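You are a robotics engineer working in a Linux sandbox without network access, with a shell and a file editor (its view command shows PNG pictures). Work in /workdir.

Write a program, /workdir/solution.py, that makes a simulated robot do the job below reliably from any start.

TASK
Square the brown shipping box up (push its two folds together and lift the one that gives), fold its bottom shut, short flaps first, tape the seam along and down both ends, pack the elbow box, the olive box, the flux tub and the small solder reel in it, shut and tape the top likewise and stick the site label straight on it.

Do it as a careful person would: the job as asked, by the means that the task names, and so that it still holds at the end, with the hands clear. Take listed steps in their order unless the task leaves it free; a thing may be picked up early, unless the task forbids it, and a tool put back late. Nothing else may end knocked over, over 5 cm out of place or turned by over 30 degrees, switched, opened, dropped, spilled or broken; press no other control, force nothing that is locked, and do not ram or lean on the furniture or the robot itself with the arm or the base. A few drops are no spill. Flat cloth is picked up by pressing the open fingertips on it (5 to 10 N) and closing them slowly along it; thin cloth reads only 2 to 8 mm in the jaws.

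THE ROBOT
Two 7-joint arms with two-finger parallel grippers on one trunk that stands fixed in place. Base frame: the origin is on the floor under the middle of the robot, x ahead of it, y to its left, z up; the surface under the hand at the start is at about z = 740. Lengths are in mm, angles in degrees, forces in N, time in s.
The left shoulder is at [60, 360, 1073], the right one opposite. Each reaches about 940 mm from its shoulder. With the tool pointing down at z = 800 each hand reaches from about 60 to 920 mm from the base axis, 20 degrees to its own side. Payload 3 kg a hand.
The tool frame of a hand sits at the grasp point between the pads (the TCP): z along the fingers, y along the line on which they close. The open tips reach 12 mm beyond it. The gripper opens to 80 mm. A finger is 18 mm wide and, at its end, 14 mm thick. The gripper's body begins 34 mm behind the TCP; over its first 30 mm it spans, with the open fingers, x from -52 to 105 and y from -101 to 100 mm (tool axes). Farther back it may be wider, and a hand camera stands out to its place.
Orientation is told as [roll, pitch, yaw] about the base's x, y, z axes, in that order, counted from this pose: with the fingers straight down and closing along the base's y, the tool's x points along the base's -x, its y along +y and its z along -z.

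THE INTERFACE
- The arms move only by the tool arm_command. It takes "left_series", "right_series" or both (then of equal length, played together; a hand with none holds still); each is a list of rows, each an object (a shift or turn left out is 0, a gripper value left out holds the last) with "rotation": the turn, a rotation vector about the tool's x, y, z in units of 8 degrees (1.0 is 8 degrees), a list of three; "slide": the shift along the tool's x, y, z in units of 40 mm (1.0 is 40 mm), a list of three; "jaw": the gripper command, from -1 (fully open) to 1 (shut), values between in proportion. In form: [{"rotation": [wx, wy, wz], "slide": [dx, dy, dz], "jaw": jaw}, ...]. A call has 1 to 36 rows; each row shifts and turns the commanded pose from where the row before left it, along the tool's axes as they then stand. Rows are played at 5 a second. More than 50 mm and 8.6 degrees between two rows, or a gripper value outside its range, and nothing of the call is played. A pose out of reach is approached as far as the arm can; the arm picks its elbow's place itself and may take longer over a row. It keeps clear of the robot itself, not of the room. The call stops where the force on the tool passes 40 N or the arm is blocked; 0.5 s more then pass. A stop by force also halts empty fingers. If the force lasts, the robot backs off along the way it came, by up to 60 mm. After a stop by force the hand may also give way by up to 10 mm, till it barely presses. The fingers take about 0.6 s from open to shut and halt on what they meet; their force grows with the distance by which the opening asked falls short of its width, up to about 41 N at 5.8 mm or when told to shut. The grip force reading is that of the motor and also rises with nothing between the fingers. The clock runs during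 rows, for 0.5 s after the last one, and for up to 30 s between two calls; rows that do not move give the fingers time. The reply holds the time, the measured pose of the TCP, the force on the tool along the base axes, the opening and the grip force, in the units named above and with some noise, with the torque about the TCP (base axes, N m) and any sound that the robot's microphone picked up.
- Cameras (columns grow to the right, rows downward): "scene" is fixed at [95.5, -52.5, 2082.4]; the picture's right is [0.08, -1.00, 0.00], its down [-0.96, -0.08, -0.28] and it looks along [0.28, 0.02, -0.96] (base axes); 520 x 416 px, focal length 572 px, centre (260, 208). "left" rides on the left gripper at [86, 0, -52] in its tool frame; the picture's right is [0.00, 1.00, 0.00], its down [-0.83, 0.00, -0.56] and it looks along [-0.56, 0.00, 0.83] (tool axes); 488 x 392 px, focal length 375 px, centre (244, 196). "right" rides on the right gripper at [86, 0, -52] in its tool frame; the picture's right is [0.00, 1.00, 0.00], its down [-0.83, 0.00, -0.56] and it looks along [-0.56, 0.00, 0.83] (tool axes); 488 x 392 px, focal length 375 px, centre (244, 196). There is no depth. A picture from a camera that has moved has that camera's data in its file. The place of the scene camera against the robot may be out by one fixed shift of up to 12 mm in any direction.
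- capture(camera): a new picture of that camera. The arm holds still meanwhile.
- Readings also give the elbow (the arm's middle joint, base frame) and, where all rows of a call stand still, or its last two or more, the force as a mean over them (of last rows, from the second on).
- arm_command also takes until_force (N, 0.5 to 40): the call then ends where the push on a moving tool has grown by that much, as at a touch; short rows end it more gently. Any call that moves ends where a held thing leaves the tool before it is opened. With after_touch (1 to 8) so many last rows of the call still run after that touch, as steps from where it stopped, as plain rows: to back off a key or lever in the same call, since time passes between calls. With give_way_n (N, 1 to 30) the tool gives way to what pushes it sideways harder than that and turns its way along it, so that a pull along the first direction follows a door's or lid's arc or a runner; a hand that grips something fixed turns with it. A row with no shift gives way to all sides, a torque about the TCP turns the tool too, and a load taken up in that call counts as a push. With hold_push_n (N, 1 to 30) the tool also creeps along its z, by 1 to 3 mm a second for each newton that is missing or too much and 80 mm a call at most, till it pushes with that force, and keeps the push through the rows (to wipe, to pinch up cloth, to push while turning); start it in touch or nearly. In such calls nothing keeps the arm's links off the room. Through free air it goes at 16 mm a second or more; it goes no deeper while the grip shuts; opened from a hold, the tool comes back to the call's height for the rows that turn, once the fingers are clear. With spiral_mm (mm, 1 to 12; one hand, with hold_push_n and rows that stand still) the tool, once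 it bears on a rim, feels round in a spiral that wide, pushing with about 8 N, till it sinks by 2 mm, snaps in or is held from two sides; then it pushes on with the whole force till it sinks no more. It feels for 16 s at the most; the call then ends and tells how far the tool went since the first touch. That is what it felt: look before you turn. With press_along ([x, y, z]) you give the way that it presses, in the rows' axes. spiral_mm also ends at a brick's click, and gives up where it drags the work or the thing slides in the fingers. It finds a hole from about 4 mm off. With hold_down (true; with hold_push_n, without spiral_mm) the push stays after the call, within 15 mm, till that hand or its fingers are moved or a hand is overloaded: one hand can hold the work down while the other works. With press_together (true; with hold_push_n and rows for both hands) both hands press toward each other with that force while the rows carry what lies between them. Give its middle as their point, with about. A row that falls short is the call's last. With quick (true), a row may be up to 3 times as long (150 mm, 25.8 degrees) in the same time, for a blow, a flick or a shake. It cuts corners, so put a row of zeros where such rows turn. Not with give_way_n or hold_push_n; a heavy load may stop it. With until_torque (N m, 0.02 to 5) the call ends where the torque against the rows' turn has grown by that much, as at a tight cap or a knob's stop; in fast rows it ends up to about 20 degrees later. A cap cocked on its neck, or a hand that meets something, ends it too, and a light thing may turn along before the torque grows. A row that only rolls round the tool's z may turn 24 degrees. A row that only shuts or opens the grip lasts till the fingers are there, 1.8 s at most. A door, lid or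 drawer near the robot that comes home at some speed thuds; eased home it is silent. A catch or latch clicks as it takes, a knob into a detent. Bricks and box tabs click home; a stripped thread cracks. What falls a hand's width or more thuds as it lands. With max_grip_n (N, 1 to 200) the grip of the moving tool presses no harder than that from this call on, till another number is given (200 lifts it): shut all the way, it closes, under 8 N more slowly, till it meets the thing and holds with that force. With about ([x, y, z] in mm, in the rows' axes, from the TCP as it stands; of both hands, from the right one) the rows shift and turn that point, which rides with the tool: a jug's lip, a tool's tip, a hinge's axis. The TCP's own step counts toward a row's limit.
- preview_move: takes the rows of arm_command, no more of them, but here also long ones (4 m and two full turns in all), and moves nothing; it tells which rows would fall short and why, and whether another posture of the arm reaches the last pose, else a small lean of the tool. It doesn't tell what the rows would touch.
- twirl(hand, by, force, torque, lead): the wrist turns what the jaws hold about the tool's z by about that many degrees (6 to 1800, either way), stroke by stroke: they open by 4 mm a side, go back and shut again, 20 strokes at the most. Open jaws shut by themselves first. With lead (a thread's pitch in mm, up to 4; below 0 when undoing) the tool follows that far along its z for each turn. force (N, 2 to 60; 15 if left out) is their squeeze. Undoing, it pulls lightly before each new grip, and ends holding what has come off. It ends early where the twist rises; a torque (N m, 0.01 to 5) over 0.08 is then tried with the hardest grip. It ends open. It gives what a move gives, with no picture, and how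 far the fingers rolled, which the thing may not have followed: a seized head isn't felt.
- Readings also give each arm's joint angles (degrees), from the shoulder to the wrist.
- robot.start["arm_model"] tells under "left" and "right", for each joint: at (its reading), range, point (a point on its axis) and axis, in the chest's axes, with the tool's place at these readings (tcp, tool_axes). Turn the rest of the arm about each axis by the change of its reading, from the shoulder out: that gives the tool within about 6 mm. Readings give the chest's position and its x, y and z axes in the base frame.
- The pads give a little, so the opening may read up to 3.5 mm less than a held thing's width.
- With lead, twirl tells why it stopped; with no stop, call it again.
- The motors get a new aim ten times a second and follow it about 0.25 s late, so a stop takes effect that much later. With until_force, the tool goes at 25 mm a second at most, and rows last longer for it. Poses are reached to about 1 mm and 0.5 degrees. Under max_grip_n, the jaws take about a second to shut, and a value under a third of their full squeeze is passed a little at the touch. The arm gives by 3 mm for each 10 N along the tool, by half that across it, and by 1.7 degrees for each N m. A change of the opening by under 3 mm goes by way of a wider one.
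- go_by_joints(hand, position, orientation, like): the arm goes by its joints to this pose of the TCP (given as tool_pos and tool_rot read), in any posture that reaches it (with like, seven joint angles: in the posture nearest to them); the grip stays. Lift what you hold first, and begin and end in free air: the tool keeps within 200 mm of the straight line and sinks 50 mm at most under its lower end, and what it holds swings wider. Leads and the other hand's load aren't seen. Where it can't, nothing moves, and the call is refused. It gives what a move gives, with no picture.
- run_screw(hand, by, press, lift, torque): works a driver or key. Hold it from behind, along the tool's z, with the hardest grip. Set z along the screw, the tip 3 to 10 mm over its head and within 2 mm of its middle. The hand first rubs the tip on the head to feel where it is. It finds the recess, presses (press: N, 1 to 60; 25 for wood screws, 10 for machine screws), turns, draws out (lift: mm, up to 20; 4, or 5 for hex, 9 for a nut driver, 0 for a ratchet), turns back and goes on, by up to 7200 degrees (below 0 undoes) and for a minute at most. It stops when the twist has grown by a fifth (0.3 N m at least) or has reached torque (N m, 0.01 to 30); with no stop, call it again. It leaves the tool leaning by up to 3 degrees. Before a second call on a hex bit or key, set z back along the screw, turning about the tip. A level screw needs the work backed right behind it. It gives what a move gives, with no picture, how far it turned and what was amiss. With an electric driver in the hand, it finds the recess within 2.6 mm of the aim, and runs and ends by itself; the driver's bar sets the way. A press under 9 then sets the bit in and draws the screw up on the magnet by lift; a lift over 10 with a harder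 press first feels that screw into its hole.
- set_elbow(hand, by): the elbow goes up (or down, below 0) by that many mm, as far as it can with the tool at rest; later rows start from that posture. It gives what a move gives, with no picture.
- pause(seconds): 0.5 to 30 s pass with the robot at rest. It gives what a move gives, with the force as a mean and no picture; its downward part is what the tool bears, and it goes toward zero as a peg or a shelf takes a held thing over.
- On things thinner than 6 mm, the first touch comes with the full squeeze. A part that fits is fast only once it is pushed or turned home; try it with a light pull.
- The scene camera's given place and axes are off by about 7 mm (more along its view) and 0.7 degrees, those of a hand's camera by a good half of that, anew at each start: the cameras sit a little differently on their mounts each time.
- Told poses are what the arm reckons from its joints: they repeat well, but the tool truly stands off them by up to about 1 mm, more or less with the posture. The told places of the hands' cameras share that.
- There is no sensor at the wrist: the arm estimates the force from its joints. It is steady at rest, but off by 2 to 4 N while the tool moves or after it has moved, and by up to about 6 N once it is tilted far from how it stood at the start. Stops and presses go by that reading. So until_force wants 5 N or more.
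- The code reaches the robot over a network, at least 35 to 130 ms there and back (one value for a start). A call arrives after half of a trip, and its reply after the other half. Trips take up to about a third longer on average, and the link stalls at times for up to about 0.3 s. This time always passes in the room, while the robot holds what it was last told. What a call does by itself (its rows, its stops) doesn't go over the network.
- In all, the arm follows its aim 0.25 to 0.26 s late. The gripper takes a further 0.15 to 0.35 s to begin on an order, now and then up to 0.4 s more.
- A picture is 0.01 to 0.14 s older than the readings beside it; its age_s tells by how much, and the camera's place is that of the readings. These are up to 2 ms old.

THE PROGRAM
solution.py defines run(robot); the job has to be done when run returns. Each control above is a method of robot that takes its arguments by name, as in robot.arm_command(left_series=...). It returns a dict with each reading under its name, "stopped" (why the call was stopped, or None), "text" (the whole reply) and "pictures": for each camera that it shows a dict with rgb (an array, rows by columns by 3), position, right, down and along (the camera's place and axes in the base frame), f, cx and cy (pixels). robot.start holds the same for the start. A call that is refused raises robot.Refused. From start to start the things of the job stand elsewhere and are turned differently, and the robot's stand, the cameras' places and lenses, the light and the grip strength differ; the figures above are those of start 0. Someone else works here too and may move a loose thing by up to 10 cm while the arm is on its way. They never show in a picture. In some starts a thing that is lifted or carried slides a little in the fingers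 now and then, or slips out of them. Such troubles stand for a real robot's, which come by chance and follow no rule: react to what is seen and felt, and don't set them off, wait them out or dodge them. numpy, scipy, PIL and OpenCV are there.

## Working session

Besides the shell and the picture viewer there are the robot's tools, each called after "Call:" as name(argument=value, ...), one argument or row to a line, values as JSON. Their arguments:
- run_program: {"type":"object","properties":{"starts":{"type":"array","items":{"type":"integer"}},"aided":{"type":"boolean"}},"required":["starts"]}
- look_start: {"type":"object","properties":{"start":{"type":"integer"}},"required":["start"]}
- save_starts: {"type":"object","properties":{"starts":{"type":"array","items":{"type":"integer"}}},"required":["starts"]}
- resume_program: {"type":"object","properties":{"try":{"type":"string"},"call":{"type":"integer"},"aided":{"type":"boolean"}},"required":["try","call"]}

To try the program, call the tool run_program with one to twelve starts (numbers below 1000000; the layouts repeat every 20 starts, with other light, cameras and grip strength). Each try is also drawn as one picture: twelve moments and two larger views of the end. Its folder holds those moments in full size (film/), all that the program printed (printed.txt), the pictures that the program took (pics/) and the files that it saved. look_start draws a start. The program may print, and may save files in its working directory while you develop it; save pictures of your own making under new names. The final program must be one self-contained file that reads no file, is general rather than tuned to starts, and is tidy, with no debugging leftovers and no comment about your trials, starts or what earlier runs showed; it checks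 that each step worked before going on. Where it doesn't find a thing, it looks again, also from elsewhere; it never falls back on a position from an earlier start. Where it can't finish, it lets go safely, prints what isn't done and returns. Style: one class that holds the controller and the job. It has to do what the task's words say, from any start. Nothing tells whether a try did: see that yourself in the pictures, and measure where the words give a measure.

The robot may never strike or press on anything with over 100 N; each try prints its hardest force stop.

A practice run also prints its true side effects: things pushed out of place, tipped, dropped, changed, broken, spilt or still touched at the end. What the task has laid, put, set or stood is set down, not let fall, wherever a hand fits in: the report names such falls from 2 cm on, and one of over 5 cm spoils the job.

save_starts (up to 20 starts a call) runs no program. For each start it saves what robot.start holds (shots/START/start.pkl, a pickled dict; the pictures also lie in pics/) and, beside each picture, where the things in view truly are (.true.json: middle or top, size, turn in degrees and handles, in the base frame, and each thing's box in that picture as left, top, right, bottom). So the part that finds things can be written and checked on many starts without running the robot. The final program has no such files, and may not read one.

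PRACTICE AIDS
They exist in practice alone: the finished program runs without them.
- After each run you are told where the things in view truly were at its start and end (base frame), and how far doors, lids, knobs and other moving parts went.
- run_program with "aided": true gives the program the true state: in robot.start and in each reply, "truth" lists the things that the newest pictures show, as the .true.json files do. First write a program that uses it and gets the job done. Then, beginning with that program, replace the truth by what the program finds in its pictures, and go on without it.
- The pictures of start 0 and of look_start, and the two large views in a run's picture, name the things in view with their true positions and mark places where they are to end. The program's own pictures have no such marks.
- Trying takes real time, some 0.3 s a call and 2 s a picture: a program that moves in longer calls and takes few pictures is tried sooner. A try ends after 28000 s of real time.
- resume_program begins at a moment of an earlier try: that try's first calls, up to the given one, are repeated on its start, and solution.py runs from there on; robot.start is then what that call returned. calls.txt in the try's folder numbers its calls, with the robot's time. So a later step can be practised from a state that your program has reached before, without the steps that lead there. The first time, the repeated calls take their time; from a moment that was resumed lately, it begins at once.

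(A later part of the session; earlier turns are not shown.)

```bash
cd /workdir && sed -n 1,380p dev/p1.py
```

```text
"""Sets up a shipping box, packs it, tapes it shut and labels it.

Lengths are in mm and angles in degrees. A pose is a pair (position, axes). A place on the table is
[x, y, yaw]. At the box, v points across it away from the robot and u along its seam to the right.
"""
import math

import cv2
import numpy as np
from scipy.ndimage import map_coordinates
from scipy.optimize import minimize
from scipy.spatial.transform import Rotation

HANDS = ('left', 'right')
UP = np.array([0.0, 0.0, 1.0])
FINGERS_DOWN = np.diag([-1.0, 1.0, -1.0])
SHOULDER = {'left': (60, 360), 'right': (60, -360)}
HOME = {'left': (450, 300, 1150), 'right': (450, -500, 1150)}
PLAIN_POSTURE = [0, -15, 0, 130, 0, 60, 0]
ELBOW_BACK = [92, 37, -27, 94, -32, 69, -60]
ELBOW_WIDE = [70, -55, -100, 135, -70, 55, -150]
CLAMPING = {'left': [-40, 45, 75, 135, 125, 35, -80], 'right': [-30, 10, 0, 145, 75, 90, -45]}
REACHING_AHEAD = [30, 10, 15, 120, -90, 40, -150]
CAMERA_IN_TOOL = (86, 0, -52)
FINGERTIP_DEPTH = 101.7
# Where to look from, in turn: so far ahead of, to the left of and farther from where a thing is expected.
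VIEWS = ((0, 0, 0), (0, 0, 120), (-60, 0, 0), (60, 0, 0), (0, 60, 0), (0, -60, 0),
         (-110, 0, 120), (110, 0, 120), (0, 150, 120), (0, -150, 120))
TABLE = 740.0
TABLE_TINT = (-0.13, -0.18)
SAFE_HEIGHT = 1120.0
ATTEMPTS = 4

LONG, SHORT, WALL, FLAP, CARD = 240.0, 170.0, 101.0, 86.0, 3.5
HALF_U, HALF_V = LONG / 2 + CARD, SHORT / 2 + CARD
RIM_INVERTED, RIM_UPRIGHT = TABLE + FLAP + WALL, TABLE + CARD + WALL
TOP_INVERTED, TOP_UPRIGHT = RIM_INVERTED + 2, RIM_UPRIGHT + 1
SPREAD = -22.0
# For each quarter turn of the box: its bottom flaps, the spot (v, z) of the end walls that the fingers hold, the
# angle by which the cameras first stand out towards the robot, the tools' first and last lean, and their opening.
TURNS = {1: ((0, 0), (-10, 52), 60, (28, 28), 50),
         2: ((90, 90), (-52, 15), 60, (28, 28), 50),
         3: ((90, 90), (-40, 60), 90, (10, 39), 36)}

# The gun as it lies: x towards its nose, z up, from the middle of its outline.
GUN_LEVEL = 769.0
GUN_GRIP = (-127.0, -17.5, 0.0)
GUN_CORE = (33.0, 9.0, 27.0)
GUN_ROLLER = (141.0, -50.0, 0.0)
GUN_REACH = GUN_ROLLER[0] - GUN_GRIP[0]
ROLLER_RADIUS = 12.6
ROLLER_ON_WALL = HALF_U + ROLLER_RADIUS
GUN_HANGING = np.array([[0.0, 0.0, 1.0], [0.0, -1.0, 0.0], [1.0, 0.0, 0.0]])
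GUN_IN_LINE = 66.0
# The ways in which it can rest: rolled about its handle, and with its nose raised, by these angles.
FACE_UP, FACE_DOWN, ON_ROLL, ON_ROLLER = GUN_RESTS = (0, 0), (180, 0), (-90, 22), (90, 7)
NEAREST_GRIP = 312.0
TAIL = 45.0
END_LEAN = -82.0
WEAK_GRIP, FEEBLE_GRIP, JAB_SLIDE = 31.0, 25.0, 3.0
PADS_GIVE, GAP_PER_DEGREE, MOST_PRISED = 1.8, 0.36, 18.0

TRAY_FLOOR, TRAY_RIM = 744.0, 752.0
# name: length, width, height, what marks its top, place across the box, the item that it stands on
ITEMS = {
    'elbow box': (76, 48, 40, 'blue', 40, None),
    'olive box': (54, 40, 32, 'yellow', -32, None),
    'flux tub': (52, 52, 40, 'red', 33, 'elbow box'),
    'small solder reel': (52, 52, 30, 'hole', -29, 'olive box'),
}
REEL_HOLE = 13.0
LABEL_LENGTH, LABEL_WIDTH, LABEL_LEVEL, LABEL_ACROSS = 114.0, 76.0, 815.0, -43.0


class Trouble(Exception):
    """A step did not go as it should."""


class NotFound(Trouble):
    """A thing showed in none of the pictures."""


def vec(*values):
    return np.array(values, float)


def sind(angle):
    return math.sin(math.radians(angle))


def cosd(angle):
    return math.cos(math.radians(angle))


def wrap(angle, period=360):
    return (angle + period / 2) % period - period / 2


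def turned(axis, angle):
    return Rotation.from_rotvec(np.asarray(axis, float) * math.radians(angle)).as_matrix()


def tool_axes(along, camera_side):
    """The axes of a tool whose fingers point one way while its camera stands out to another."""
    z = along / np.linalg.norm(along)
    x = camera_side - (camera_side @ z) * z
    x = x / np.linalg.norm(x)
    return np.column_stack([x, np.cross(z, x), z])


def touching(point, axes, spot):
    """The pose that brings a spot of the tool to a point."""
    return point - axes @ vec(*spot), axes


def shifted(pose, shift):
    return pose[0] + shift, pose[1]


def box_frame(place, height):
    """The middle of a place at some height, with its directions u and v."""
    v = vec(cosd(place[2]), sind(place[2]), 0)
    return vec(place[0], place[1], height), np.cross(v, UP), v


def block(xs, ys, zs):
    return np.array([(x, y, z) for x in xs for y in ys for z in zs], float)


def drum(x, y, radius, zs):
    return np.array([(x + radius * cosd(a), y + radius * sind(a), z) for a in range(0, 360, 15) for z in zs])


def ring(x, y, radius, half_width, zs):
    return [drum(x + radius * cosd(a), y + radius * sind(a), half_width, zs) for a in range(0, 360, 20)]


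def carton(quarters, bottom, top):
    """The squared box on the table as a shape.

    It has been rolled away from the robot by so many quarter turns from upright; bottom and top
    are the angles by which its (short, long) flaps are folded in.
    """
    plates = []
    for reach, span, order, kind in ((HALF_U, HALF_V, [1, 0, 2], 0), (HALF_V, HALF_U, [0, 1, 2], 1)):
        for side in (1, -1):
            plates.append(block([side * reach], [-span, span], [-WALL / 2, WALL / 2])[:, order])
            for end, angle in ((-1, bottom[kind]), (1, top[kind])):
                hinge = WALL / 2 + CARD * sind(angle)
                edges = ((reach, hinge), (reach - FLAP * sind(angle), hinge + FLAP * cosd(angle)))
                plates.append(np.array([(side * a, b, end * z) for a, z in edges
                                        for b in (4 - span, span - 4)])[:, order])
    plates = np.array(plates) @ turned((0, 1, 0), 90 * quarters).T
    return {'brown': list(plates + UP * (TABLE - plates[..., 2].min()))}


def item_top(name, size=None):
    length, width, height = size or ITEMS[name][:3]
    colour, z = ITEMS[name][3], [TRAY_FLOOR + height]
    if colour == 'hole':
        return {colour: [drum(0, 0, REEL_HOLE / 2, z)], 'glossy green': ring(0, 0, REEL_HOLE, 2, z)}
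    if length == width:
        return {colour: [drum(0, 0, width / 2, z)]}
    ends = [-length / 2, length / 2]
    return {colour: [block(ends, [1, width / 2], z)], 'white': [block(ends, [-width / 2, 1], z)]}


def item_body(length, width, zs):
    return drum(0, 0, width / 2, zs) if length == width else block(*vec(-1, 1) * [[length], [width]] / 2, zs)


def tumbled_item(length, width, height):
    x, y, z = vec(-1, 1) * length / 2, vec(-1, 1) * width / 2, [TABLE + height / 2]
    margin = [block(side * (x[1] + vec(10, 22)), y, z) for side in (1, -1)]
    margin += [block(x, side * (y[1] + vec(10, 22)), z) for side in (1, -1)]
    return {'foreign': [item_body(length, width, [TABLE, TABLE + height])], 'bare': margin}


def label_sheet(level):
    return {'white': [block([-LABEL_LENGTH / 2, LABEL_LENGTH / 2], [-LABEL_WIDTH / 2, LABEL_WIDTH / 2], [level])]}


def outline(corners, place):
    return ((corners @ turned(UP, place[2]).T)[:, :2] + place[:2]).astype(np.float32)


def depth_in(corners, point):
    """How deep a point lies within an outline; below 0 outside."""
    return cv2.pointPolygonTest(cv2.convexHull(corners), (float(point[0]), float(point[1])), True)


def hand_underside(gap):
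    return np.vstack([block([-31, 31], np.linspace(-101, 101, 9), [-34]), block([-52], [-17, 17], [-45, -62, -80]),
                      block([45, 65, 85, 105], [-20, 20], [-37]), block([-9, 9], [-gap / 2 - 14, gap / 2 + 14], [12])])


def resting(points, rest):
    """Points of the gun as they stand when it rests on the table in one of its ways."""
    axes = turned((0, 1, 0), -rest[1]) @ turned((1, 0, 0), rest[0])
    return points @ axes.T + UP * (TABLE - (GUN_BODY @ axes.T)[:, 2].min())


def fallen_gun(rest):
    if rest == FACE_DOWN:
        tape = [resting(piece, rest) for piece in ring(33, 9, 47, 6, [-25]) if piece[:, 1].min() > 20]
    else:
        roll = resting(GUN_ROLL, rest)
        tape = [roll[roll[:, 2] > roll[:, 2].mean() + 15], resting(drum(141, -50, 11, [-22, 22]), rest)]
    handle = resting(block([-153, -46], [-28, -7], [-15, 15]), rest)
    return {'red': [handle], 'tape': tape,
            'not red': [(handle - handle.mean(0)) * (1, 0.3, 0) + handle.mean(0) + (0, aside, 0) for aside in (-28, 28)]}


GUN_ROLL = drum(33, 9, 55, [-29, 28])
GUN_BODY = np.vstack([GUN_ROLL, block([-153, -90], [-28, -7], [0]), drum(141, -50, 13, [0])[::3]])
# A shape names, for each colour, the convex pieces that show it.
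FLAT_BOX = {'brown': [block([-136, 136], [-205, 205], [TABLE + 8])]}
LABEL_ON_FEEDER = {**label_sheet(LABEL_LEVEL), 'dark': [block([62, 80], [-50, 50], [812])]
                   + [block([-15, 62], [side * 43, side * 54], [812]) for side in (1, -1)]}
LYING_GUN = {'red': [drum(33, 9, 38, [797]), block([-153, -24], [-28, -7], [754, 785])],
             'brown': ring(33, 9, 47, 6, [794])}
GUN_SHAPES = [LYING_GUN] + [fallen_gun(rest) for rest in GUN_RESTS[1:]]


class Packer:
    def __init__(self, robot):
        self.robot = robot
        self.readings = {}
        self.rips = 0
        self.note(robot.start)
        self.aim = {hand: self.pose(hand) for hand in HANDS}
        self.mount_error = {hand: np.zeros(3) for hand in HANDS}
        self.sight_error = {hand: np.zeros(2) for hand in HANDS}
        self.colour_cast = {hand: np.zeros(2) for hand in HANDS}
        self.view = None
        self.box = None
        self.gun = None
        self.gun_rest = None
        self.gun_home = None
        self.gun_berth = None
        self.elbow_room = None
        self.label = None
        self.items = {}
        self.dropped = set()
        self.placed = set()
        self.lying_place = None
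        self.work_place = None
        self.roller_in_tool = None
        self.gun_in_tool = None
        self.core_size = None
        self.handle_width = None
        self.release = None
        self.lost_at = None

    # ---------------------------------------------------------------- moving

    def note(self, reply):
        self.readings.update(reply)
        self.rips += sum(line.count('rip') for line in reply['text'].splitlines() if line.startswith('heard'))
        return reply

    def pose(self, hand):
        turn = Rotation.from_euler('xyz', self.readings[hand + '_tool_rot'], degrees=True).as_matrix()
        return vec(*self.readings[hand + '_tool_pos']), turn @ FINGERS_DOWN

    def force(self, hand):
        return vec(*self.readings[hand + '_ft_force'])

    def opening(self, hand):
        return self.readings[hand + '_finger_gap']

    def pause(self, seconds):
        self.note(self.robot.pause(seconds=seconds))

    def grip(self, hand, gap, squeeze=200):
        rows = [{'jaw': 1 - gap / 40}] + [{}] * 3
        for _ in range(2):
            if not self.note(self.robot.arm_command(**{hand + '_series': rows}, max_grip_n=squeeze))['stopped']:
                break

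    def rows_through(self, ways, step, turn):
        """Rows that lead each hand from its commanded pose through its list of poses, in step."""
        rows = {hand: [] for hand in ways}
        at = {hand: self.aim[hand] for hand in ways}
        for k in range(max(map(len, ways.values()))):
            goals = {hand: way[min(k, len(way) - 1)] for hand, way in ways.items()}
            shifts = {hand: goals[hand][0] - at[hand][0] for hand in ways}
            turns = {hand: Rotation.from_matrix(at[hand][1].T @ goals[hand][1]).as_rotvec() for hand in ways}
            count = math.ceil(max([0.5] + [np.linalg.norm(shifts[hand]) / step for hand in ways]
                                  + [math.degrees(np.linalg.norm(turns[hand])) / turn for hand in ways]))
            for hand in ways:
                for i in range(count):
                    axes = at[hand][1] @ Rotation.from_rotvec(turns[hand] * i / count).as_matrix()
                    rows[hand].append({'slide': (axes.T @ shifts[hand] / count / 40).tolist(),
                                       'rotation': (np.degrees(turns[hand]) / count / 8).tolist()})
            at = goals
        return rows

    def attempt(self, left=None, right=None, step=45, turn=8, gap=None, pressing=False, **options):
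        """Moves through lists of poses and tells whether the hands got to the end.

        A hand that is pressing goes on from its commanded pose, a free one from its measured pose.
        """
        ways = {hand: way for hand, way in zip(HANDS, (left, right)) if way}
        if not pressing:
            self.aim.update({hand: self.pose(hand) for hand in ways})
        rows = self.rows_through(ways, step, turn)
        if gap is not None:
            for series in rows.values():
                series[0]['jaw'] = 1 - gap / 40
        for first in range(0, max(map(len, rows.values())), 36):
            part = {hand + '_series': series[first:first + 36] for hand, series in rows.items()}
            reply = self.note(self.robot.arm_command(**part, **options))
            if reply['stopped'] or 'out of reach' in reply['text']:
                self.aim.update({hand: self.pose(hand) for hand in ways})
                if 'left the tool' in (reply['stopped'] or ''):
                    self.lost_at = self.pose('left' if 'left hand' in reply['stopped'] else 'right')[0]
                    raise Trouble('what was held slipped out of the fingers')
                return False
        self.aim.update({hand: way[-1] for hand, way in ways.items()})
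        return True

    def move(self, *ways, **options):
        if not self.attempt(*ways, **options):
            raise Trouble(self.readings['stopped'] or 'a pose was out of reach')

    def move_both(self, pairs, **options):
        self.move([pair[0] for pair in pairs], [pair[1] for pair in pairs], **options)

    @staticmethod
    def tilt_and_yaw(axes, near):
        """Splits an orientation into a tilt and a yaw, which is counted within half a turn of a given one."""
        hinge = np.cross(-UP, axes[:, 2])
        size = np.linalg.norm(hinge)
        tilt = hinge / max(size, 1e-9) * math.atan2(size, -axes[2, 2])
        level = Rotation.from_rotvec(-tilt).as_matrix() @ axes @ FINGERS_DOWN
        return np.append(tilt, near + wrap(math.degrees(math.atan2(level[1, 0], level[0, 0])) - near))

    def way_over(self, hand, goal, height):
        """Up to a height, across while the wrist turns the way that it can, and down to a pose."""
        sense = 1 if hand == 'left' else -1
        rolled = sense * (self.readings[hand + '_joint angles'][6] - 30)
        ends = [np.concatenate([position[:2], [max(position[2], height)], self.tilt_and_yaw(axes, near)])
                for (position, axes), near in ((self.pose(hand), rolled), (goal, -sense * 75))]
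        return [(at[:3], Rotation.from_rotvec(at[3:6]).as_matrix() @ turned(UP, at[6]) @ FINGERS_DOWN)
                for at in np.linspace(*ends, 7)] + [goal]

    def travel(self, left=None, right=None, height=SAFE_HEIGHT, gap=None):
        goals = {hand: goal for hand, goal in zip(HANDS, (left, right)) if goal}
        if self.attempt(**{hand: self.way_over(hand, goal, height) for hand, goal in goals.items()}, gap=gap):
            return
        if self.readings['stopped']:
            raise Trouble(self.readings['stopped'])
        for hand, goal in goals.items():
            way = self.way_over(hand, goal, height)
            if self.attempt(**{hand: way}):
                continue
            self.swing(hand, way[-2])
            self.move(**{hand: [goal]})

    def swing(self, hand, pose, **options):
        orientation = Rotation.from_matrix(pose[1] @ FINGERS_DOWN).as_euler('xyz', degrees=True)
        try:
            self.note(self.robot.go_by_joints(hand=hand, position=pose[0].tolist(),
                                              orientation=orientation.tolist(), **options))
        except self.robot.Refused as refusal:
            raise Trouble(f'the {hand} hand found no way: {refusal}') from refusal

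    def reach(self, hand, pose, posture):
        """Takes a hand to a pose in free air, if it can with its arm in a certain posture."""
        try:
            self.swing(hand, pose, like=posture)
        except Trouble:
            self.travel(**{hand: pose})

    @staticmethod
    def outward_lean(hand, position, within, share=1):
        """The turn that leans a hand outwards within some distance of its shoulder, which the elbow needs."""
        outwards = np.append(position[:2] - SHOULDER[hand], 0)
        distance = np.linalg.norm(outwards)
```

```bash
cd /workdir && sed -n 381,720p dev/p1.py
```

```text
        return turned(np.cross(UP, outwards / distance), np.clip((within - distance) / 5, 0, 16) * share)

    def raise_elbow(self, hand, height):
        missing = height - self.readings[hand + '_elbow'][2]
        if missing > 20:
            self.note(self.robot.set_elbow(hand=hand, by=missing))

    def unwind(self, hand):
        """Brings an arm whose shoulder or elbow has wound up back into its plain posture."""
        joints = self.readings[hand + '_joint angles']
        if max(abs(joints[0]), abs(joints[2]), 2 * abs(joints[4])) > 60:
            self.reach(hand, self.pose(hand), PLAIN_POSTURE)

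    def go_home(self, *hands):
        self.travel(**{hand: (vec(*HOME[hand]), FINGERS_DOWN) for hand in hands or HANDS})
        for hand in hands or HANDS:
            self.unwind(hand)

    def withdraw(self, step=15, **shifts):
        """Shifts hands from where they stand, as far as they get."""
        self.attempt(**{hand: [shifted(self.pose(hand), shift)] for hand, shift in shifts.items()}, step=step)

    def let_go(self):
        """Puts down what the hands hold, lifts them from wherever a step left them and takes them home."""
        if self.release:
            self.release()
            self.release = None
        self.withdraw(**{hand: UP * np.clip(SAFE_HEIGHT - self.pose(hand)[0][2], 0, 200) for hand in HANDS})
        for hand in HANDS:
            self.go_home(hand)
            self.swing(hand, self.pose(hand), like=PLAIN_POSTURE)

    # ---------------------------------------------------------------- seeing

    def calibrate(self, hand, pictures):
        """Reads a camera's colour cast off the table and its mounting error off the open fingertips."""
        rgb = cv2.GaussianBlur(pictures[-1]['rgb'], (0, 0), 1.2) + 4.0
        red, blue = np.log(rgb[..., 0] / rgb[..., 1]), np.log(rgb[..., 2] / rgb[..., 1])
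        tints = np.stack([red, blue], 2)[(red < 0.1) & (blue > -0.45) & (rgb[..., 1] > 60) & (rgb.max(2) < 250)]
        table = np.median(tints[tints.sum(1) <= np.percentile(tints.sum(1), 25)], 0)
        for _ in range(3):
            table = np.median(tints[np.linalg.norm(tints - table, axis=1) < 0.09], 0)
        self.colour_cast[hand] = table - TABLE_TINT
        bright = np.max([cv2.GaussianBlur(picture['rgb'], (0, 0), 0.8).max(2) for picture in pictures], 0)[270:]
        pads = []
        for corner in (bright[:, :160], bright[:, :-161:-1]):
            dark = (corner < np.median(corner[75:95, 55:75]) + 18).astype(np.uint8)
            parts = cv2.connectedComponents(cv2.morphologyEx(dark, cv2.MORPH_OPEN, np.ones((3, 3))))[1]
            rows, columns = np.nonzero(parts == np.median(parts[75:95, 55:75]))
            if not len(rows) or rows.min() == 0 or columns.max() > 135:
                return
            pads.append((columns.max(), rows.min() + 270))
        (left_reach, left_top), (right_reach, right_top) = pads
        if abs(left_top - right_top) < 7:
            focal, middle_x, middle_y = (pictures[-1][key] for key in ('f', 'cx', 'cy'))
            depth = focal * 80 / (2 * middle_x - left_reach - right_reach - 1)
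            self.mount_error[hand] = vec((right_reach - left_reach) / 2 * depth / focal,
                                         32.2 - ((left_top + right_top) / 2 - middle_y) * depth / focal,
                                         FINGERTIP_DEPTH - depth)

    def capture(self, hand):
        return self.robot.capture(camera=hand)['pictures'][hand]

    def develop(self, hand, picture):
        """A picture with its camera's corrected place and, for each colour, how surely each pixel has it."""
        axes = np.column_stack([picture[key] for key in ('right', 'down', 'along')])
        gains = np.exp(-np.insert(self.colour_cast[hand], 1, 0))
        rgb = np.minimum((cv2.GaussianBlur(picture['rgb'], (0, 0), 0.8) + 4.0) * gains, 259 * gains.min())
        red, blue = np.log(rgb[..., 0] / rgb[..., 1]), np.log(rgb[..., 2] / rgb[..., 1])
        value = rgb.max(2) / np.percentile(rgb.max(2), 99.5)

        def surely(*margins):
            return np.clip(np.min(margins, 0), -1, 1).astype(np.float32)

        plain = 4 - np.hypot(red, blue) / 0.07
        colours = {
            'brown': surely((red - 0.06) / 0.08, (-0.27 - blue) / 0.07, (0.85 - red) / 0.1),
            'tape': surely((red - 0.15) / 0.08, (-0.56 - blue) / 0.08, (0.9 - red) / 0.1),
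            'table': surely((-0.02 - red) / 0.05, (-0.06 - blue) / 0.05, (red + 0.4) / 0.1),
            'red': surely((red - 0.25) / 0.15, (red + blue - 0.15) / 0.15, (blue + 0.4) / 0.1),
            'blue': surely((blue - red - 0.25) / 0.12, blue / 0.05, (value - 0.6) / 0.1),
            'yellow': surely((-0.1 - blue) / 0.08, (0.04 - 0.25 * blue - red) / 0.06, (red + 0.11) / 0.05,
                             (value - 0.6) / 0.1),
            'hole': surely((0.58 - value / cv2.morphologyEx(value, cv2.MORPH_CLOSE, np.ones((25, 25)))) / 0.15),
            'glossy green': surely(np.maximum(-0.08 - red, value - 0.8) / 0.1, (value - 0.13) / 0.05),
            'dark': surely((0.62 - value) / 0.1, plain),
            'white': surely((value - 0.6) / 0.38, plain),
        }
        for name in ('blue', 'yellow', 'white', 'tape'):
            colours[name] = cv2.morphologyEx(colours[name], cv2.MORPH_CLOSE, np.ones((7, 7)))
        foreign = surely(-colours['table'], -colours['brown'], (value - 0.3) / 0.1)
        colours['foreign'] = np.maximum(foreign, colours['yellow'])
        colours['bare'] = np.maximum(colours['table'], np.minimum(-foreign, 0))
        colours['not red'] = -colours['red']
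        offset = self.mount_error[hand] - np.append(self.sight_error[hand], 0) * FINGERTIP_DEPTH
        return {'position': vec(*picture['position']) + axes @ offset, 'axes': axes, 'focal': picture['f'],
                'middle': vec(picture['cx'], picture['cy']) - 0.5 - self.sight_error[hand] * picture['f'],
                'colours': colours, 'warmth': red - blue, 'brightness': np.log(rgb[..., 1])}

    def look(self, hand):
        self.view = self.develop(hand, self.capture(hand))
        return self.view

    @staticmethod
    def viewpoint(hand, point, distance, slant=19, around=0):
        """The pose from which a hand's camera sees a point, from the side of that arm's shoulder or around it."""
        azimuth = around + math.degrees(math.atan2(point[1] - SHOULDER[hand][1], point[0] - SHOULDER[hand][0]))
        axes = turned(UP, azimuth) @ turned((0, 1, 0), 15) @ FINGERS_DOWN
        sight = turned(UP, azimuth) @ vec(sind(slant), 0, -cosd(slant))
        return touching(point - sight * distance, axes, CAMERA_IN_TOOL)

    def look_from(self, hand, viewpoint):
        """Looks from a viewpoint, or from as near to it as the hand gets."""
        try:
            self.travel(**{hand: viewpoint}, height=min(SAFE_HEIGHT, viewpoint[0][2] + 80), gap=80)
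        except Trouble:
            if self.readings['stopped']:
                raise
        return self.look(hand)

    @staticmethod
    def pixels(view, points):
        seen = (points - view['position']) @ view['axes']
        return view['middle'] + view['focal'] * seen[..., :2] / np.maximum(seen[..., 2:], 1)

    def sample(self, layer, points):
        """The values of a layer of the last picture at some points in space; 0 outside of the picture."""
        return map_coordinates(layer, self.pixels(self.view, points).T[::-1], order=1)

    @staticmethod
    def on_level(view, pixels, level):
        rays = np.column_stack([(pixels - view['middle']) / view['focal'], np.ones(len(pixels))]) @ view['axes'].T
        return view['position'] + rays * ((level - view['position'][2]) / np.minimum(rays[:, 2:], -0.05))

    def overlap(self, view, shape, origin, axes):
        """The sum of a picture's agreement with a shape over the shape's pixels, and their number."""
        total = count = 0
        for colour, pieces in shape.items():
            mask = np.zeros(view['colours'][colour].shape, np.uint8)
            for piece in pieces:
                corners = np.clip(self.pixels(view, piece @ axes.T + origin), -4000, 4000)
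                cv2.fillConvexPoly(mask, cv2.convexHull(np.round(corners * 16).astype(np.int32)), 1, shift=4)
            area = cv2.countNonZero(mask)
            total += cv2.mean(view['colours'][colour], mask)[0] * area
            count += area
        return total, count

    def agreement(self, view, shape, place):
        return self.overlap(view, shape, vec(place[0], place[1], 0), turned(UP, place[2]))

    @staticmethod
    def climb(gain, start, steps):
        for scale in (1.0, 0.4):
            simplex = np.vstack([start, start + np.diag(steps) * scale])
            start = minimize(lambda x: -gain(x), start, method='Nelder-Mead',
                             options={'initial_simplex': simplex, 'xatol': 0.1, 'fatol': 1e9, 'maxfev': 150}).x
        return start

    def fit(self, view, shape, guess):
        """The place near a guess where a shape agrees best with a picture, and how well (1 at best)."""
        place = self.climb(lambda p: self.agreement(view, shape, p)[0], vec(*guess), (8, 8, 5))
        total, count = self.agreement(view, shape, place)
        return place, total / max(count, 50)

    def spot(self, view, shape, yaws, least=0.6):
        """Searches a whole picture for a shape, from the patches that have its first piece's colour and size."""
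        colour, pieces = next(iter(shape.items()))
        single = colour != 'brown'
        corners = pieces[0] if single else np.vstack(pieces)
        size = cv2.contourArea(cv2.convexHull(corners[:, :2].astype(np.float32)))
        level, middle = corners[:, 2].max(), corners.mean(0)
        mask = (view['colours'][colour] > (0.6 if colour == 'white' else 0)).astype(np.uint8)
        mask = cv2.morphologyEx(mask, cv2.MORPH_OPEN, np.ones((3, 3)))
        best, quality = None, least
        for border in cv2.findContours(mask, cv2.RETR_LIST, cv2.CHAIN_APPROX_SIMPLE)[0]:
            patch = cv2.convexHull(self.on_level(view, border[:, 0], level)[:, :2].astype(np.float32))
            cut_off = border.min() == 0 or (border[:, 0] >= vec(*mask.shape[::-1]) - 1).any()
            if (single and cut_off) or not 0.45 < cv2.contourArea(patch) / size < (1.9 if single else 4):
                continue
            centre = vec(*cv2.minAreaRect(patch)[0], 0)
            guesses = [np.append((centre - turned(UP, yaw) @ middle)[:2], yaw) for yaw in yaws]
            place, match = self.fit(view, shape, max(guesses, key=lambda p: self.agreement(view, shape, p)[0]))
            if match > quality and all(self.agreement(view, dict([part]), place)[0] > 0 for part in shape.items()):
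                best, quality = place, match
        return best

    def recognise(self, view, shapes, yaws):
        """The place of a thing in a picture, if it shows there, and which of some shapes fits it best."""
        spotted = [self.spot(view, shape, yaws) for shape in shapes]
        first = next((place for place in spotted if place is not None), None)
        if first is None:
            return None, None
        places = [self.fit(view, shape, first if place is None else place)[0] for shape, place in zip(shapes, spotted)]
        best = int(np.argmax([self.agreement(view, *pair)[0] for pair in zip(shapes, places)]))
        return places[best], best

    def find(self, name, hand, shapes, guess, distance, yaws, slant=19):
        """Looks at where a thing is expected, and round about if it is not there, and recognises it."""
        target = vec(guess[0], guess[1], max(piece[:, 2].max() for pieces in shapes[0].values() for piece in pieces))
        for _ in range(4):
            for ahead, aside, farther in VIEWS:
                pose = self.viewpoint(hand, target + vec(ahead, aside, 0), distance + farther, slant)
                place, which = self.recognise(self.look_from(hand, pose), shapes, yaws)
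                if place is not None and math.dist(place[:2], target[:2]) > 0.12 * distance:
                    target[:2] = place[:2]
                    break
                if place is not None and not farther:
                    return place, which
            else:
                break
        raise NotFound(f'the {name} was not found')

    def still_there(self, hand, shape, place):
        """A last look before the fingers go down, since someone may have moved the thing."""
        view = self.look(hand)
        total, count = self.agreement(view, shape, place)
        seen, match = self.fit(view, shape, place)
        gained = self.agreement(view, shape, seen)[0] - total
        return match > 0 and (gained < 0.04 * count or math.dist(seen[:2], place[:2]) < 12)

    def find_box(self, *shapes, distance=370):
        """Finds the box and tells which of some shapes it has."""
        self.box, which = self.find('box', 'right', shapes, self.box, distance, range(-40, 41, 10))
        return which

    def expect_box(self, *shapes):
        if self.find_box(*shapes):
            raise Trouble('the box does not look as it should')

    def find_gun(self):
        guess, self.lost_at = self.gun if self.lost_at is None else self.lost_at, None
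        self.gun, which = self.find('tape gun', 'right', GUN_SHAPES, guess, 420, range(0, 360, 8))
        self.gun[2], self.gun_rest = wrap(self.gun[2]), GUN_RESTS[which]

    def find_item(self, name):
        """Finds an item by its top or, if it has tumbled in a fall, by its outline. Returns its size and shape."""
        def find_as(shapes):
            self.items[name], which = self.find(name, 'left', list(shapes.values()), self.items[name], 280,
                                                range(0, 360, 15), 6)
            return list(shapes.items())[which]

        length, width, height = ITEMS[name][:3]
        sizes = ((length, width, height), (length, height, width), (width, height, length))
        printed = sizes[:2] if name in self.dropped and length > width else sizes[:1]
        try:
            return find_as({size: item_top(name, size) for size in printed})
        except NotFound:
            if name not in self.dropped:
                raise
        return find_as({size: tumbled_item(*size) for size in sizes})

    def find_label(self):
        self.label = self.find('label', 'left', [LABEL_ON_FEEDER], self.label, 330, range(-40, 41, 10), 12)[0]

    def align_camera(self, hand, shape, place, level, around):
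        """Finds how a camera is tilted on its mount: seen from two sides, a thing must lie at one place."""
        point = vec(place[0], place[1], level)
        places, levers = [], []
        for angle in (0, around):
            view = self.look_from(hand, self.viewpoint(hand, point, 380, 22, angle))
            seen, match = self.fit(view, shape, place)
            if match < 0.5:
                return
            axes, distance = view['axes'], np.linalg.norm(point - view['position'])
            places.append(seen[:2])
            levers.append((distance - FINGERTIP_DEPTH) * (axes - np.outer(axes[:, 2], axes[2] / axes[2, 2]))[:2, :2])
        if abs(np.linalg.det(levers[0] - levers[1])) > 250 ** 2:
            tilt = np.linalg.solve(levers[0] - levers[1], places[1] - places[0])
            if np.linalg.norm(tilt) < math.radians(2):
                self.sight_error[hand] += tilt

    def align_cameras(self):
        self.find_gun()
        self.gun_home = self.gun_berth = self.gun
        self.align_camera('right', LYING_GUN, self.gun, 797, 130)
        self.go_home('right')
        self.find_label()
        self.align_camera('left', LABEL_ON_FEEDER, self.label, LABEL_LEVEL, -130)

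    def survey(self):
        """Looks the table over, and chooses where to lay the squared box and where to work on it."""
        axes = turned((0, 1, 0), 15) @ FINGERS_DOWN
        sought = {'box': (FLAT_BOX, range(-40, 41, 10)), 'tape gun': (LYING_GUN, range(-60, 61, 8)),
                  'label': (LABEL_ON_FEEDER, range(-40, 41, 10))}
        sought.update({name: (item_top(name), range(0, 360, 15)) for name in ITEMS})
        rounds = (((330, 150), (330, -470)), ((440, 260), (380, -230)), ((470, 40), (480, -480)),
                  ((330, 330), (520, -230)), ((380, 40), (400, -650)))
        pictures = {hand: [self.robot.start['pictures'][hand]] for hand in HANDS}
        found, edges = {}, []
        for number, cameras in enumerate(rounds):
            self.travel(*(touching(vec(x, y, 1270), axes, CAMERA_IN_TOOL) for x, y in cameras), gap=80)
            for hand in HANDS:
                pictures[hand].append(self.capture(hand))
                self.calibrate(hand, pictures[hand])
                view = self.develop(hand, pictures[hand][-1])
                if number == 0:
                    rows = np.nonzero((view['colours']['table'][:, 120:-120] > 0).mean(1) > 0.3)[0]
                    edges += [self.on_level(view, np.array([[view['middle'][0], row]]), TABLE)[0, 0] for row in rows[:1]]
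                for name, (shape, yaws) in sought.items():
                    if name not in found and (hand == 'right') == (name in ('box', 'tape gun')):
                        place = self.spot(view, shape, yaws)
                        if place is not None:
                            found[name] = place
            if number and len(found) > 3 and all(name in found or name in ITEMS for name in sought):
                break
        else:
            raise Trouble('not found: ' + ', '.join(name for name in sought if name not in found))
        self.box, self.gun, self.label = found['box'], found['tape gun'], found['label']
        among_items = np.median([found[name] for name in ITEMS if name in found], 0)
        for name in ITEMS:
            if name in found and math.dist(found[name][:2], among_items[:2]) < 140:
                self.items[name] = found[name]
            else:
                self.items[name] = among_items
                self.find_item(name)
        self.align_cameras()
        nearest = outline(FLAT_BOX['brown'][0], self.box)[:, 0].min()
        x = max([490.0] + [min(edge, nearest) + 115 for edge in edges])
        beside = [place[1] - 65 for place in self.items.values()]
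        beside += [corner[1] for corner in self.feeder_outline() if corner[0] < x + 180]
        y = float(np.clip(min(beside) - HALF_U - 35, -200, -160))
        self.work_place = vec(x, y, 0)

    def feeder_outline(self):
        return outline(block(np.linspace(-57, 86, 6), [-60, 60], [0]), self.label)

    def box_obstacle(self, spread=0):
        corners = block([-HALF_V - spread, HALF_V + spread], [-HALF_U, HALF_U], [0])
        return outline(corners, self.box), RIM_UPRIGHT + FLAP

    def obstacles(self, but=None):
        """The things to the left of the box, each as an outline with the height of its top."""
        things = [(outline(item_body(*ITEMS[name][:2], [0]), place), TRAY_FLOOR + ITEMS[name][2])
                  for name, place in self.items.items() if name != but]
        return things + [(self.feeder_outline(), LABEL_LEVEL)]

    @staticmethod
    def clearance(pose, gap, obstacles):
        points = hand_underside(gap) @ pose[1].T + pose[0]
        return min(max(point[2] - top, -depth_in(corners, point)) for corners, top in obstacles for point in points)
```

```bash
cd /workdir && cat dev/p2.py dev/p9.py dev/harness.py
```

```text
    # ---------------------------------------------------------------- squaring and turning the box

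    @staticmethod
    def on_folds(place, opened, lift, squeeze, leans, slope=None):
        """Both hands at the two folds of the tube.

        Its wall creases are opened by an angle, its lower crease is lifted off the table, and its lower
        long wall has a slope (by default the one that keeps the folds level). Once the tube is open, that
        crease stays in one place, since it would jam if it had to slide on the table.
        """
        middle, u, _ = box_frame(place, TABLE + 4 + lift)
        if slope is None:
            slope = math.degrees(math.atan2(SHORT * sind(opened), LONG + SHORT * cosd(opened)))
        left = LONG * (-u * cosd(slope) + UP * sind(slope))
        right = SHORT * (u * cosd(opened - slope) + UP * sind(opened - slope))
        crease = middle + u * np.interp(opened, (30, 85), (-(left + right) @ u / 2, 108))
        inward = squeeze - 3 * sind(min(opened, 90))
        deep = np.interp(opened, (10, 30, 60, 120), (4, 3, 3, -6))
        return (touching(crease + left + u * inward, tool_axes(u * sind(leans[0]) - UP * cosd(leans[0]), -u),
                         (-9, 0, 10)),
                touching(crease + right - u * inward, tool_axes(-u * sind(leans[1]) - UP * cosd(leans[1]), u),
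                         (-9, 0, deep)))

    def make_room(self):
        """Moves the gun and slides the flat box aside, as far as that is needed for the hands to fit beside it."""
        tray = np.append(np.mean(list(self.items.values()), 0)[:2], self.items['olive box'][2])
        obstacles = self.obstacles() + [(outline(block([-108, 108], [-108, 108], [0]), tray), TRAY_RIM)]
        way = box_frame((0, 0, min(self.box[2], 0)), 0)[1]
        for shift in range(0, 61, 10):
            goal = self.box + way * shift
            if self.clearance(self.on_folds(goal, 2, 0, -5, (0, -8), 0)[0], 50, obstacles) > 3:
                break
        self.lying_place = vec(self.work_place[0], np.clip(goal[1], -240, -130), 0)
        self.elbow_room = np.vstack([outline(block([-136, 136], [-212, 0], [0]), goal),
                                     outline(block([-105, 105], [-255], [0]), goal),
                                     outline(block([-110, 110], [-260], [0]), self.lying_place)])
        self.ready_gun()
        if shift:
            above = vec(self.box[0], self.box[1], TABLE + 40), turned(UP, self.box[2] + 90) @ FINGERS_DOWN
            self.travel(right=above, gap=50)
            self.attempt(right=[shifted(above, -UP * 30)], step=3, until_force=6)
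            pressed = shifted(self.pose('right'), -UP * 2)
            self.move(right=[pressed, shifted(pressed, way * (shift + 3))], step=4)
            self.move(right=[shifted(self.aim['right'], UP * 40)], step=10, pressing=True)

    def part_hands(self):
        """Sets down the box that is held between the hands."""
        self.attempt(*([shifted(self.pose(hand), -UP * 40)] for hand in HANDS), step=2, until_force=6)
        self.withdraw(5, left=vec(0, 22, 3), right=vec(0, -22, 3))

    def square_up(self):
        """Squeezes the flat box open between its folds, overbends its creases and lays it down square."""
        self.go_home('left')
        if self.find_box(FLAT_BOX, carton(1, (0, 0), (0, 0)), distance=480):
            return
        self.make_room()
        self.find_box(FLAT_BOX, distance=480)
        flat = self.box

        def held_flat(lift, squeeze):
            return self.on_folds(flat, 2, lift, squeeze, (0, -8), None if lift else 0)

        def opening(angle):
            place = flat + (self.lying_place - flat) * np.clip((angle - 25) / 55, 0, 1)
            leans = (max(np.interp(angle, (20, 80), (0, 22)), 1.05 * angle - 95),
                     np.interp(angle, (20, 60, 100), (-8, 8, 0)))
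            return self.on_folds(place, angle, np.interp(angle, (10, 45, 80, 100), (45, 25, 20, 2)),
                                 np.interp(angle, (60, 100), (4, 1)), leans)

        beside = held_flat(0, -6)
        self.travel(*(shifted(pose, UP * 110) for pose in beside), gap=50)
        if not self.still_there('right', FLAT_BOX, flat):
            raise Trouble('the box has been moved')
        self.move_both([[shifted(pose, UP * 50) for pose in beside]], step=25)
        self.move_both([[shifted(pose, UP * 6) for pose in beside]], step=4, until_force=10)
        if not self.attempt(*([pose] for pose in beside), step=1, until_force=10):
            if self.pose('left')[0][2] > beside[0][0][2] + 2.5:
                raise Trouble('the fingers did not get down beside the box')
        self.release = self.part_hands
        self.move_both([held_flat(0, 1.5)], step=4, pressing=True)
        self.move_both([held_flat(45, 1.5), held_flat(45, 3), held_flat(45, 4)], step=10, pressing=True)
        self.move_both([opening(angle) for angle in np.arange(4, 131, 3)], pressing=True)
        self.pause(8)
        laying = ((130, 44, 41, 0), (115, 40, 40, 0), (100, 34, 40, -5), (90, 26, 38, -10), (87, 16, 36, -10),
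                  (86, 9, 34, -10), (85, 4, 28, -10))
        self.move_both([self.on_folds(self.lying_place, angle, 1, 2, leans, slope)
                        for angle, slope, *leans in laying], step=10, pressing=True)
        apart = vec(0, 15, 6)
        self.move([shifted(self.aim['left'], apart), shifted(self.aim['left'], vec(0, 20, 200))],
                  [shifted(self.aim['right'], vec(0, -30, 6)), shifted(self.aim['right'], vec(0, -40, 60))],
                  step=15, pressing=True)
        self.box, self.release = self.lying_place, None
        self.go_home('left')
        self.expect_box(carton(1, (0, 0), (0, 0)), FLAT_BOX)

    @staticmethod
    def on_end_walls(quarters, place, angle, lift, half):
        """Both hands at the end walls of the box, which is rolled on by an angle from so many quarter turns."""
        bottom, spot, first, leans, _ = TURNS[quarters]
        corners = np.vstack(carton(quarters, bottom, (0, 0))['brown'])
        corners -= UP * corners[:4, 2].mean()
        roll = turned((0, 1, 0), angle)
        middle, u, v = box_frame(place, TABLE + lift - (corners @ roll.T)[:, 2].min())
        across, _, high = roll @ vec(spot[0], 0, spot[1])
        camera_side = UP * cosd(first - angle) - v * sind(first - angle)
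        lean = np.interp(angle, (0, 90), leans)
        return [touching(middle + v * across + UP * high - side * u * half,
                         tool_axes(side * u * cosd(lean) - camera_side * sind(lean), camera_side), (9, 0, 12))
                for side in (1, -1)]

    def quarter_turn(self, quarters, goal):
        """Clamps the box by its end walls and rolls it a quarter turn away from the robot onto a new place.

        The hands rise as they clamp: a tube that leans grows taller as it is squared, and would jam on the table.
        """
        bottom, *_, gap = TURNS[quarters]
        before, after = carton(quarters, bottom, (0, 0)), carton(quarters + 1, bottom, (0, 0))
        if self.find_box(before, after):
            return
        start = self.box

        def clamp(angle, lift, half):
            place = start + (goal - start) * np.clip((angle - 15) / 65, 0, 1)
            return self.on_end_walls(quarters, place, angle, lift, half)

        tight = HALF_U - 9
        for hand, pose in zip(HANDS, clamp(0, 220, 170)):
            self.reach(hand, pose, CLAMPING[hand])
        self.move_both([clamp(0, 100, 150), clamp(0, 0, 150)], step=30, gap=gap)
        self.raise_elbow('left', 1310)
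        self.move_both([clamp(0, 0, HALF_U + 10)], step=10)
        self.release = self.part_hands
        self.move_both([clamp(0, 3, HALF_U), clamp(0, 9, HALF_U - 4), clamp(0, 16, tight)], step=3, pressing=True)
        self.move_both([clamp(angle, 20, tight) for angle in range(0, 91, 5)], step=20, pressing=True)
        self.move_both([clamp(90, -1, tight)], step=5, pressing=True)
        self.pause(2)
        self.move_both([clamp(90, -1, HALF_U + 4)], step=3, pressing=True)
        self.box, self.release = goal, None
        self.move_both([clamp(90, 0, 140), clamp(90, 130, 160)], step=25)
        self.go_home()
        self.expect_box(after, before)

    # ---------------------------------------------------------------- flaps

    def on_short_flaps(self, rim, angle, lift=0):
        """Both open hands with their inner fingers on the short flaps, their cameras clear of the long ones."""
        middle, u, v = box_frame(self.box, rim - 4)
        radius = np.interp(angle, (0, 15, 90, 105), (75, 72, 36, 34))
        inward = radius * sind(angle) - CARD * cosd(angle) - np.interp(angle, (80, 100), (7, -7))
        height = radius * cosd(angle) + CARD * sind(angle) + lift
        return [touching(middle - side * u * (LONG / 2 - inward) + UP * height,
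                         tool_axes(-UP, -v * cosd(12) - side * u * sind(12)), (0, -side * 47, 12)) for side in (1, -1)]

    def on_long_flaps(self, rim, angle, lift=0, inside=False):
        """Both shut hands on the long flaps, the left one on the near flap."""
        middle, u, v = box_frame(self.box, rim)
        radius = np.interp(angle, (0, 90), (72, 60))
        inward = radius * sind(angle) + (12 if inside else -12 - CARD * cosd(angle))
        height = radius * cosd(angle) + (0 if inside else CARD * sind(angle)) + lift
        return [touching(middle - side * (v * (SHORT / 2 - inward) + u * (45 + lift / 2)) + UP * height,
                         tool_axes(side * u * sind(20) - UP * cosd(20), -side * u), (9, 0, 12)) for side in (1, -1)]

    def go_to_long_flaps(self, rim, angle, *hands):
        """Takes hands off the short flaps and sets them at the long ones."""
        def ways(*pairs):
            return {hand: [pair[HANDS.index(hand)] for pair in pairs] for hand in hands}

        self.move(**{hand: [shifted(self.aim[hand], UP * 135)] for hand in hands}, step=25, pressing=True)
        self.travel(**{hand: way[0] for hand, way in ways(self.on_long_flaps(rim, angle, 50)).items()}, gap=0)
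        self.move(**ways(*(self.on_long_flaps(rim, on) for on in np.arange(angle, 1, 7))), step=20)

    def fold_flaps(self, rim, long_flaps_at):
        """Overbends the short flaps so that they stay down, then folds the long ones over them.

        If they catch, the left hand goes on holding its short flap till the far long flap has taken it over.
        """
        first = long_flaps_at - 14
        near, far = zip(*(self.on_long_flaps(rim, angle) for angle in (10, 20, 30, 40)))
        for caught, overbend in enumerate((156, 162, 166)):
            self.travel(*self.on_short_flaps(rim, -15, 50), gap=80)
            self.move_both([self.on_short_flaps(rim, -15)], step=25)
            self.move_both([self.on_short_flaps(rim, angle) for angle in [*range(0, 150, 15), overbend]],
                           step=15, pressing=True)
            self.pause(10)
            self.move_both([self.on_short_flaps(rim, 125), self.on_short_flaps(rim, 95)], step=25, pressing=True)
            if caught:
                self.move([shifted(self.aim['left'], -35 * box_frame(self.box, 0)[2])], step=10, pressing=True)
                self.go_to_long_flaps(rim, first, 'right')
                self.move(right=far, step=10)
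                self.go_to_long_flaps(rim, first, 'left')
            else:
                self.go_to_long_flaps(rim, first, *HANDS)
            if self.attempt(near, far[-1:] if caught else far, pressing=True, until_force=15):
                break
            self.move_both([self.on_long_flaps(rim, first), self.on_long_flaps(rim, first, 60)], step=20)
        else:
            raise Trouble('the long flaps catch on the short ones')
        self.move_both([self.on_long_flaps(rim, angle) for angle in (50, 60, 75, 88, 93)], step=15, pressing=True)
        self.pause(10)
        self.move_both([self.on_long_flaps(rim, 60), self.on_long_flaps(rim, 30), self.on_long_flaps(rim, 20, 60)],
                       step=20, pressing=True)
        self.go_home()

    def fold_bottom(self):
        shapes = [carton(2, flaps, (0, 0)) for flaps in ((0, 0), (88, 0), (88, 52))]
        if self.find_box(*shapes) < 2:
            self.fold_flaps(RIM_INVERTED, 0)
            self.expect_box(*shapes[::-1])

    # ---------------------------------------------------------------- the job

    def steps(self):
        return [('find the things', self.survey),
                ('square the box up', self.square_up),
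                ('turn its bottom up', lambda: self.quarter_turn(1, self.work_place)),
                ('fold its bottom shut', self.fold_bottom),
                ('tape its bottom', self.tape_bottom),
                ('turn it on its side', lambda: self.quarter_turn(2, self.lying_place)),
                ('turn it upright', lambda: self.quarter_turn(3, self.work_place)),
                ('spread its flaps', self.spread_flaps),
                *((f'pack the {name}', lambda name=name: self.pack(name)) for name in ITEMS),
                ('fold its top shut', self.fold_top),
                ('tape its top', self.tape_top),
                ('lay the label on', self.lay_label),
                ('press the label down', self.press_label),
                ('return the tape gun', self.return_gun)]

    def succeeds(self, action):
        try:
            action()
        except (Trouble, self.robot.Refused) as trouble:
            print(f'Trouble: {trouble}')
            return False
        return True

    def persist(self, step):
        """Does a step, and after trouble lets go and begins it again, which starts with a new look."""
        for _ in range(ATTEMPTS):
            if self.succeeds(step):
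                return True
            if not (self.succeeds(self.let_go) or self.succeeds(self.let_go)):
                break
        return False

    def work(self):
        steps = self.steps()
        for number, (_, step) in enumerate(steps):
            if not self.persist(step):
                print('Not done:', ', '.join(name for name, _ in steps[number:]))
                return
        print('The box is packed, taped and labelled.')


def run(robot):
    Packer(robot).work()

# ======== development harness ========
import pickle, base64, sys, traceback
np.set_printoptions(suppress=True, precision=1, linewidth=200)
class Counted:
    def __init__(s, r): s.r = r; s.n = 0; s.start = r.start; s.Refused = r.Refused
    def __getattr__(s, k):
        def f(**kw):
            s.n += 1; return getattr(s.r, k)(**kw)
        return f
class Dev(Packer):
    truth = {}
    def heard(self): return ' '.join(line for line in self.readings['text'].splitlines() if line.startswith('heard'))
    def where(s): return [f'{f.name}:{f.lineno}' for f in traceback.extract_stack() if f.name not in ('where', 'roll', 'attempt', 'move', 'move_both', 'note', 'log')][-1]
    def log(s, *a): print(f'[{s.robot.n} {s.where()}]', *a)
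    def note(s, reply):
        super().note(reply)
        for l in reply['text'].splitlines():
            if (l.startswith('heard') and 'rip' not in l) or 'leant' in l or 'out of reach' in l: s.log(l[:260])
        if reply.get('stopped'): s.log('STOP', reply['stopped'].replace('the force on the tool changed by as much as was asked; the commanded pose now l', 'touch#').split('#')[0][:110], s.pose('left')[0], s.pose('right')[0])
        for h in HANDS:
            q = np.array(reply.get(h + '_joint angles', [0, 0, 0, 90, 0, 90, 0]))
            m = np.minimum(q - vec(-164, -99, -164, 6, -164, -33, -209), vec(164, 99, 164, 174, 164, 179, 119) - q).min()
            if m < 8 and np.abs(q - getattr(s, 'q' + h, 0)).max() > 8: s.log('LIMIT', h, q); setattr(s, 'q' + h, q)
        if 'out of reach' in reply['text'] or VERBOSE > 1: s.log(*[vec(*reply[h + k]).round().astype(int) for h in HANDS for k in ('_tool_pos', '_joint angles', '_elbow')])
        return reply
    def attempt(s, *a, **k):
        r = super().attempt(*a, **k)
        if k.get('pressing') and VERBOSE and 'tape' not in s.where() and 'wall' not in s.where(): s.log('F', s.force('left'), s.force('right'), s.opening('left'), s.opening('right'))
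        return r
    def swing(s, h, *a, **k):
        q = vec(*s.readings[h + '_joint angles']); super().swing(h, *a, **k); s.log('swing', h, q.round(), vec(*s.readings[h + '_joint angles']).round())
    def capture(s, hand):
        r = s.robot.capture(camera=hand); s.truth = {t['name'].replace('brown shipping ', ''): t for t in r.get('truth') or []}
        return r['pictures'][hand]
    def find(s, name, *a, **k):
        p = super().find(name, *a, **k); T = s.truth
        ang = ' '.join(''.join(w[0] for w in k.split()[1:]) + '=%.0f' % v['now'] for k, v in sorted(T.items()) if 'now' in v and abs(v['now']) > 0.6) if name == 'box' else ''
        t = T.get({'box': 'box inside', 'label': 'site label', 'tape gun': 'red tape gun'}.get(name, name), {})
        print(f'[{s.robot.n}] found', name, *p, *(['true', t.get('top', t.get('centre')), t.get('yaw'), ang] if t else [])); return p
    def sight_gun(s, reach=None):
        super().sight_gun(reach); s.log('gun reach', reach and round(reach, 1), s.roller_in_tool, 'grip', s.readings['right_finger_force'])
    def sight_seam(s, top):
        b = s.box; super().sight_seam(top); s.log('seam', s.box - b, 'true', s.truth.get('box inside', {}).get('top'), s.box)
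    def align_camera(s, h, *a):
        super().align_camera(h, *a); s.log('aligned', h, np.degrees(s.sight_error[h]).round(2))
    def still_there(s, hand, shape, place):
        r = super().still_there(hand, shape, place); t, c = s.agreement(s.view, shape, place); p = s.fit(s.view, shape, place)[0]
        s.log('still' if r else 'MOVED', 'match %.2f gain %.2f' % (t / max(c, 1), (s.agreement(s.view, shape, p)[0] - t) / max(c, 1)), p - place)
        return r
    def succeeds(s, action):
        try: action()
        except (Trouble, s.robot.Refused) as e:
            print('TROUBLE', f'[{s.robot.n}]', str(e)[:110], *[f'{f.name}:{f.lineno}' for f in traceback.extract_tb(e.__traceback__) if f.name not in ('<lambda>', 'move', 'move_both', 'attempt', 'roll')][1:]); return False
        return True
    def check_label(s):
        r = super().check_label(); s.log('label', r, s.box, s.truth.get('site label')); return r
    def roll(s, top, *places, **k):
        super().roll(top, *places, **k)
        position, axes = s.pose('right'); m, u, v = box_frame(s.box, top); q = position + axes @ s.roller_in_tool - m
        s.log('roller', vec(*places[-1]), vec(q @ u, q[2], q @ v), s.opening('right'), s.force('right'), s.force('left'), s.heard()[7:])
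    def bear_on_wall(s, top, side, *a):
        r = super().bear_on_wall(top, side, *a); s.log('   wall', a, vec(*s.roller_place(top, side)), 'pry %.1f' % s.prised(), s.force('right'), s.heard()[7:]); return r
    def work(s):
        steps = s.steps(); first = 0
        if STATE:
            first, s.robot.n, state = pickle.loads(base64.b64decode(STATE)); s.__dict__.update(state); s.release = None; s.lost_at = None; s.gun_berth = s.gun if s.gun_berth is None else s.gun_berth
        for i, (name, step) in list(enumerate(steps + [('end', None)]))[first:]:
            state = {k: v for k, v in s.__dict__.items() if k not in ('robot', 'readings', 'truth', 'view')}
            pickle.dump((i, s.robot.n, state), open(f'state{i}.pkl', 'wb'))
            if step is None or i > LAST: print('DONE'); break
            print(f'== {i} {name} (call {s.robot.n})')
            if not s.persist(step): print('GAVE UP', name); return
            if i == 0: print('box', s.box, 'gun', s.gun, 'label', s.label, 'work', s.work_place, 'mount', *s.mount_error.values())
import builtins
LOG = open('log.txt', 'w')
def print(*a):
    builtins.print(*a, file=LOG, flush=True)
    if str(a[0]).startswith(('TROUBLE', 'DONE', 'GAVE')): builtins.print(*a)
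def run(robot):
    Dev(Counted(robot)).work()
```

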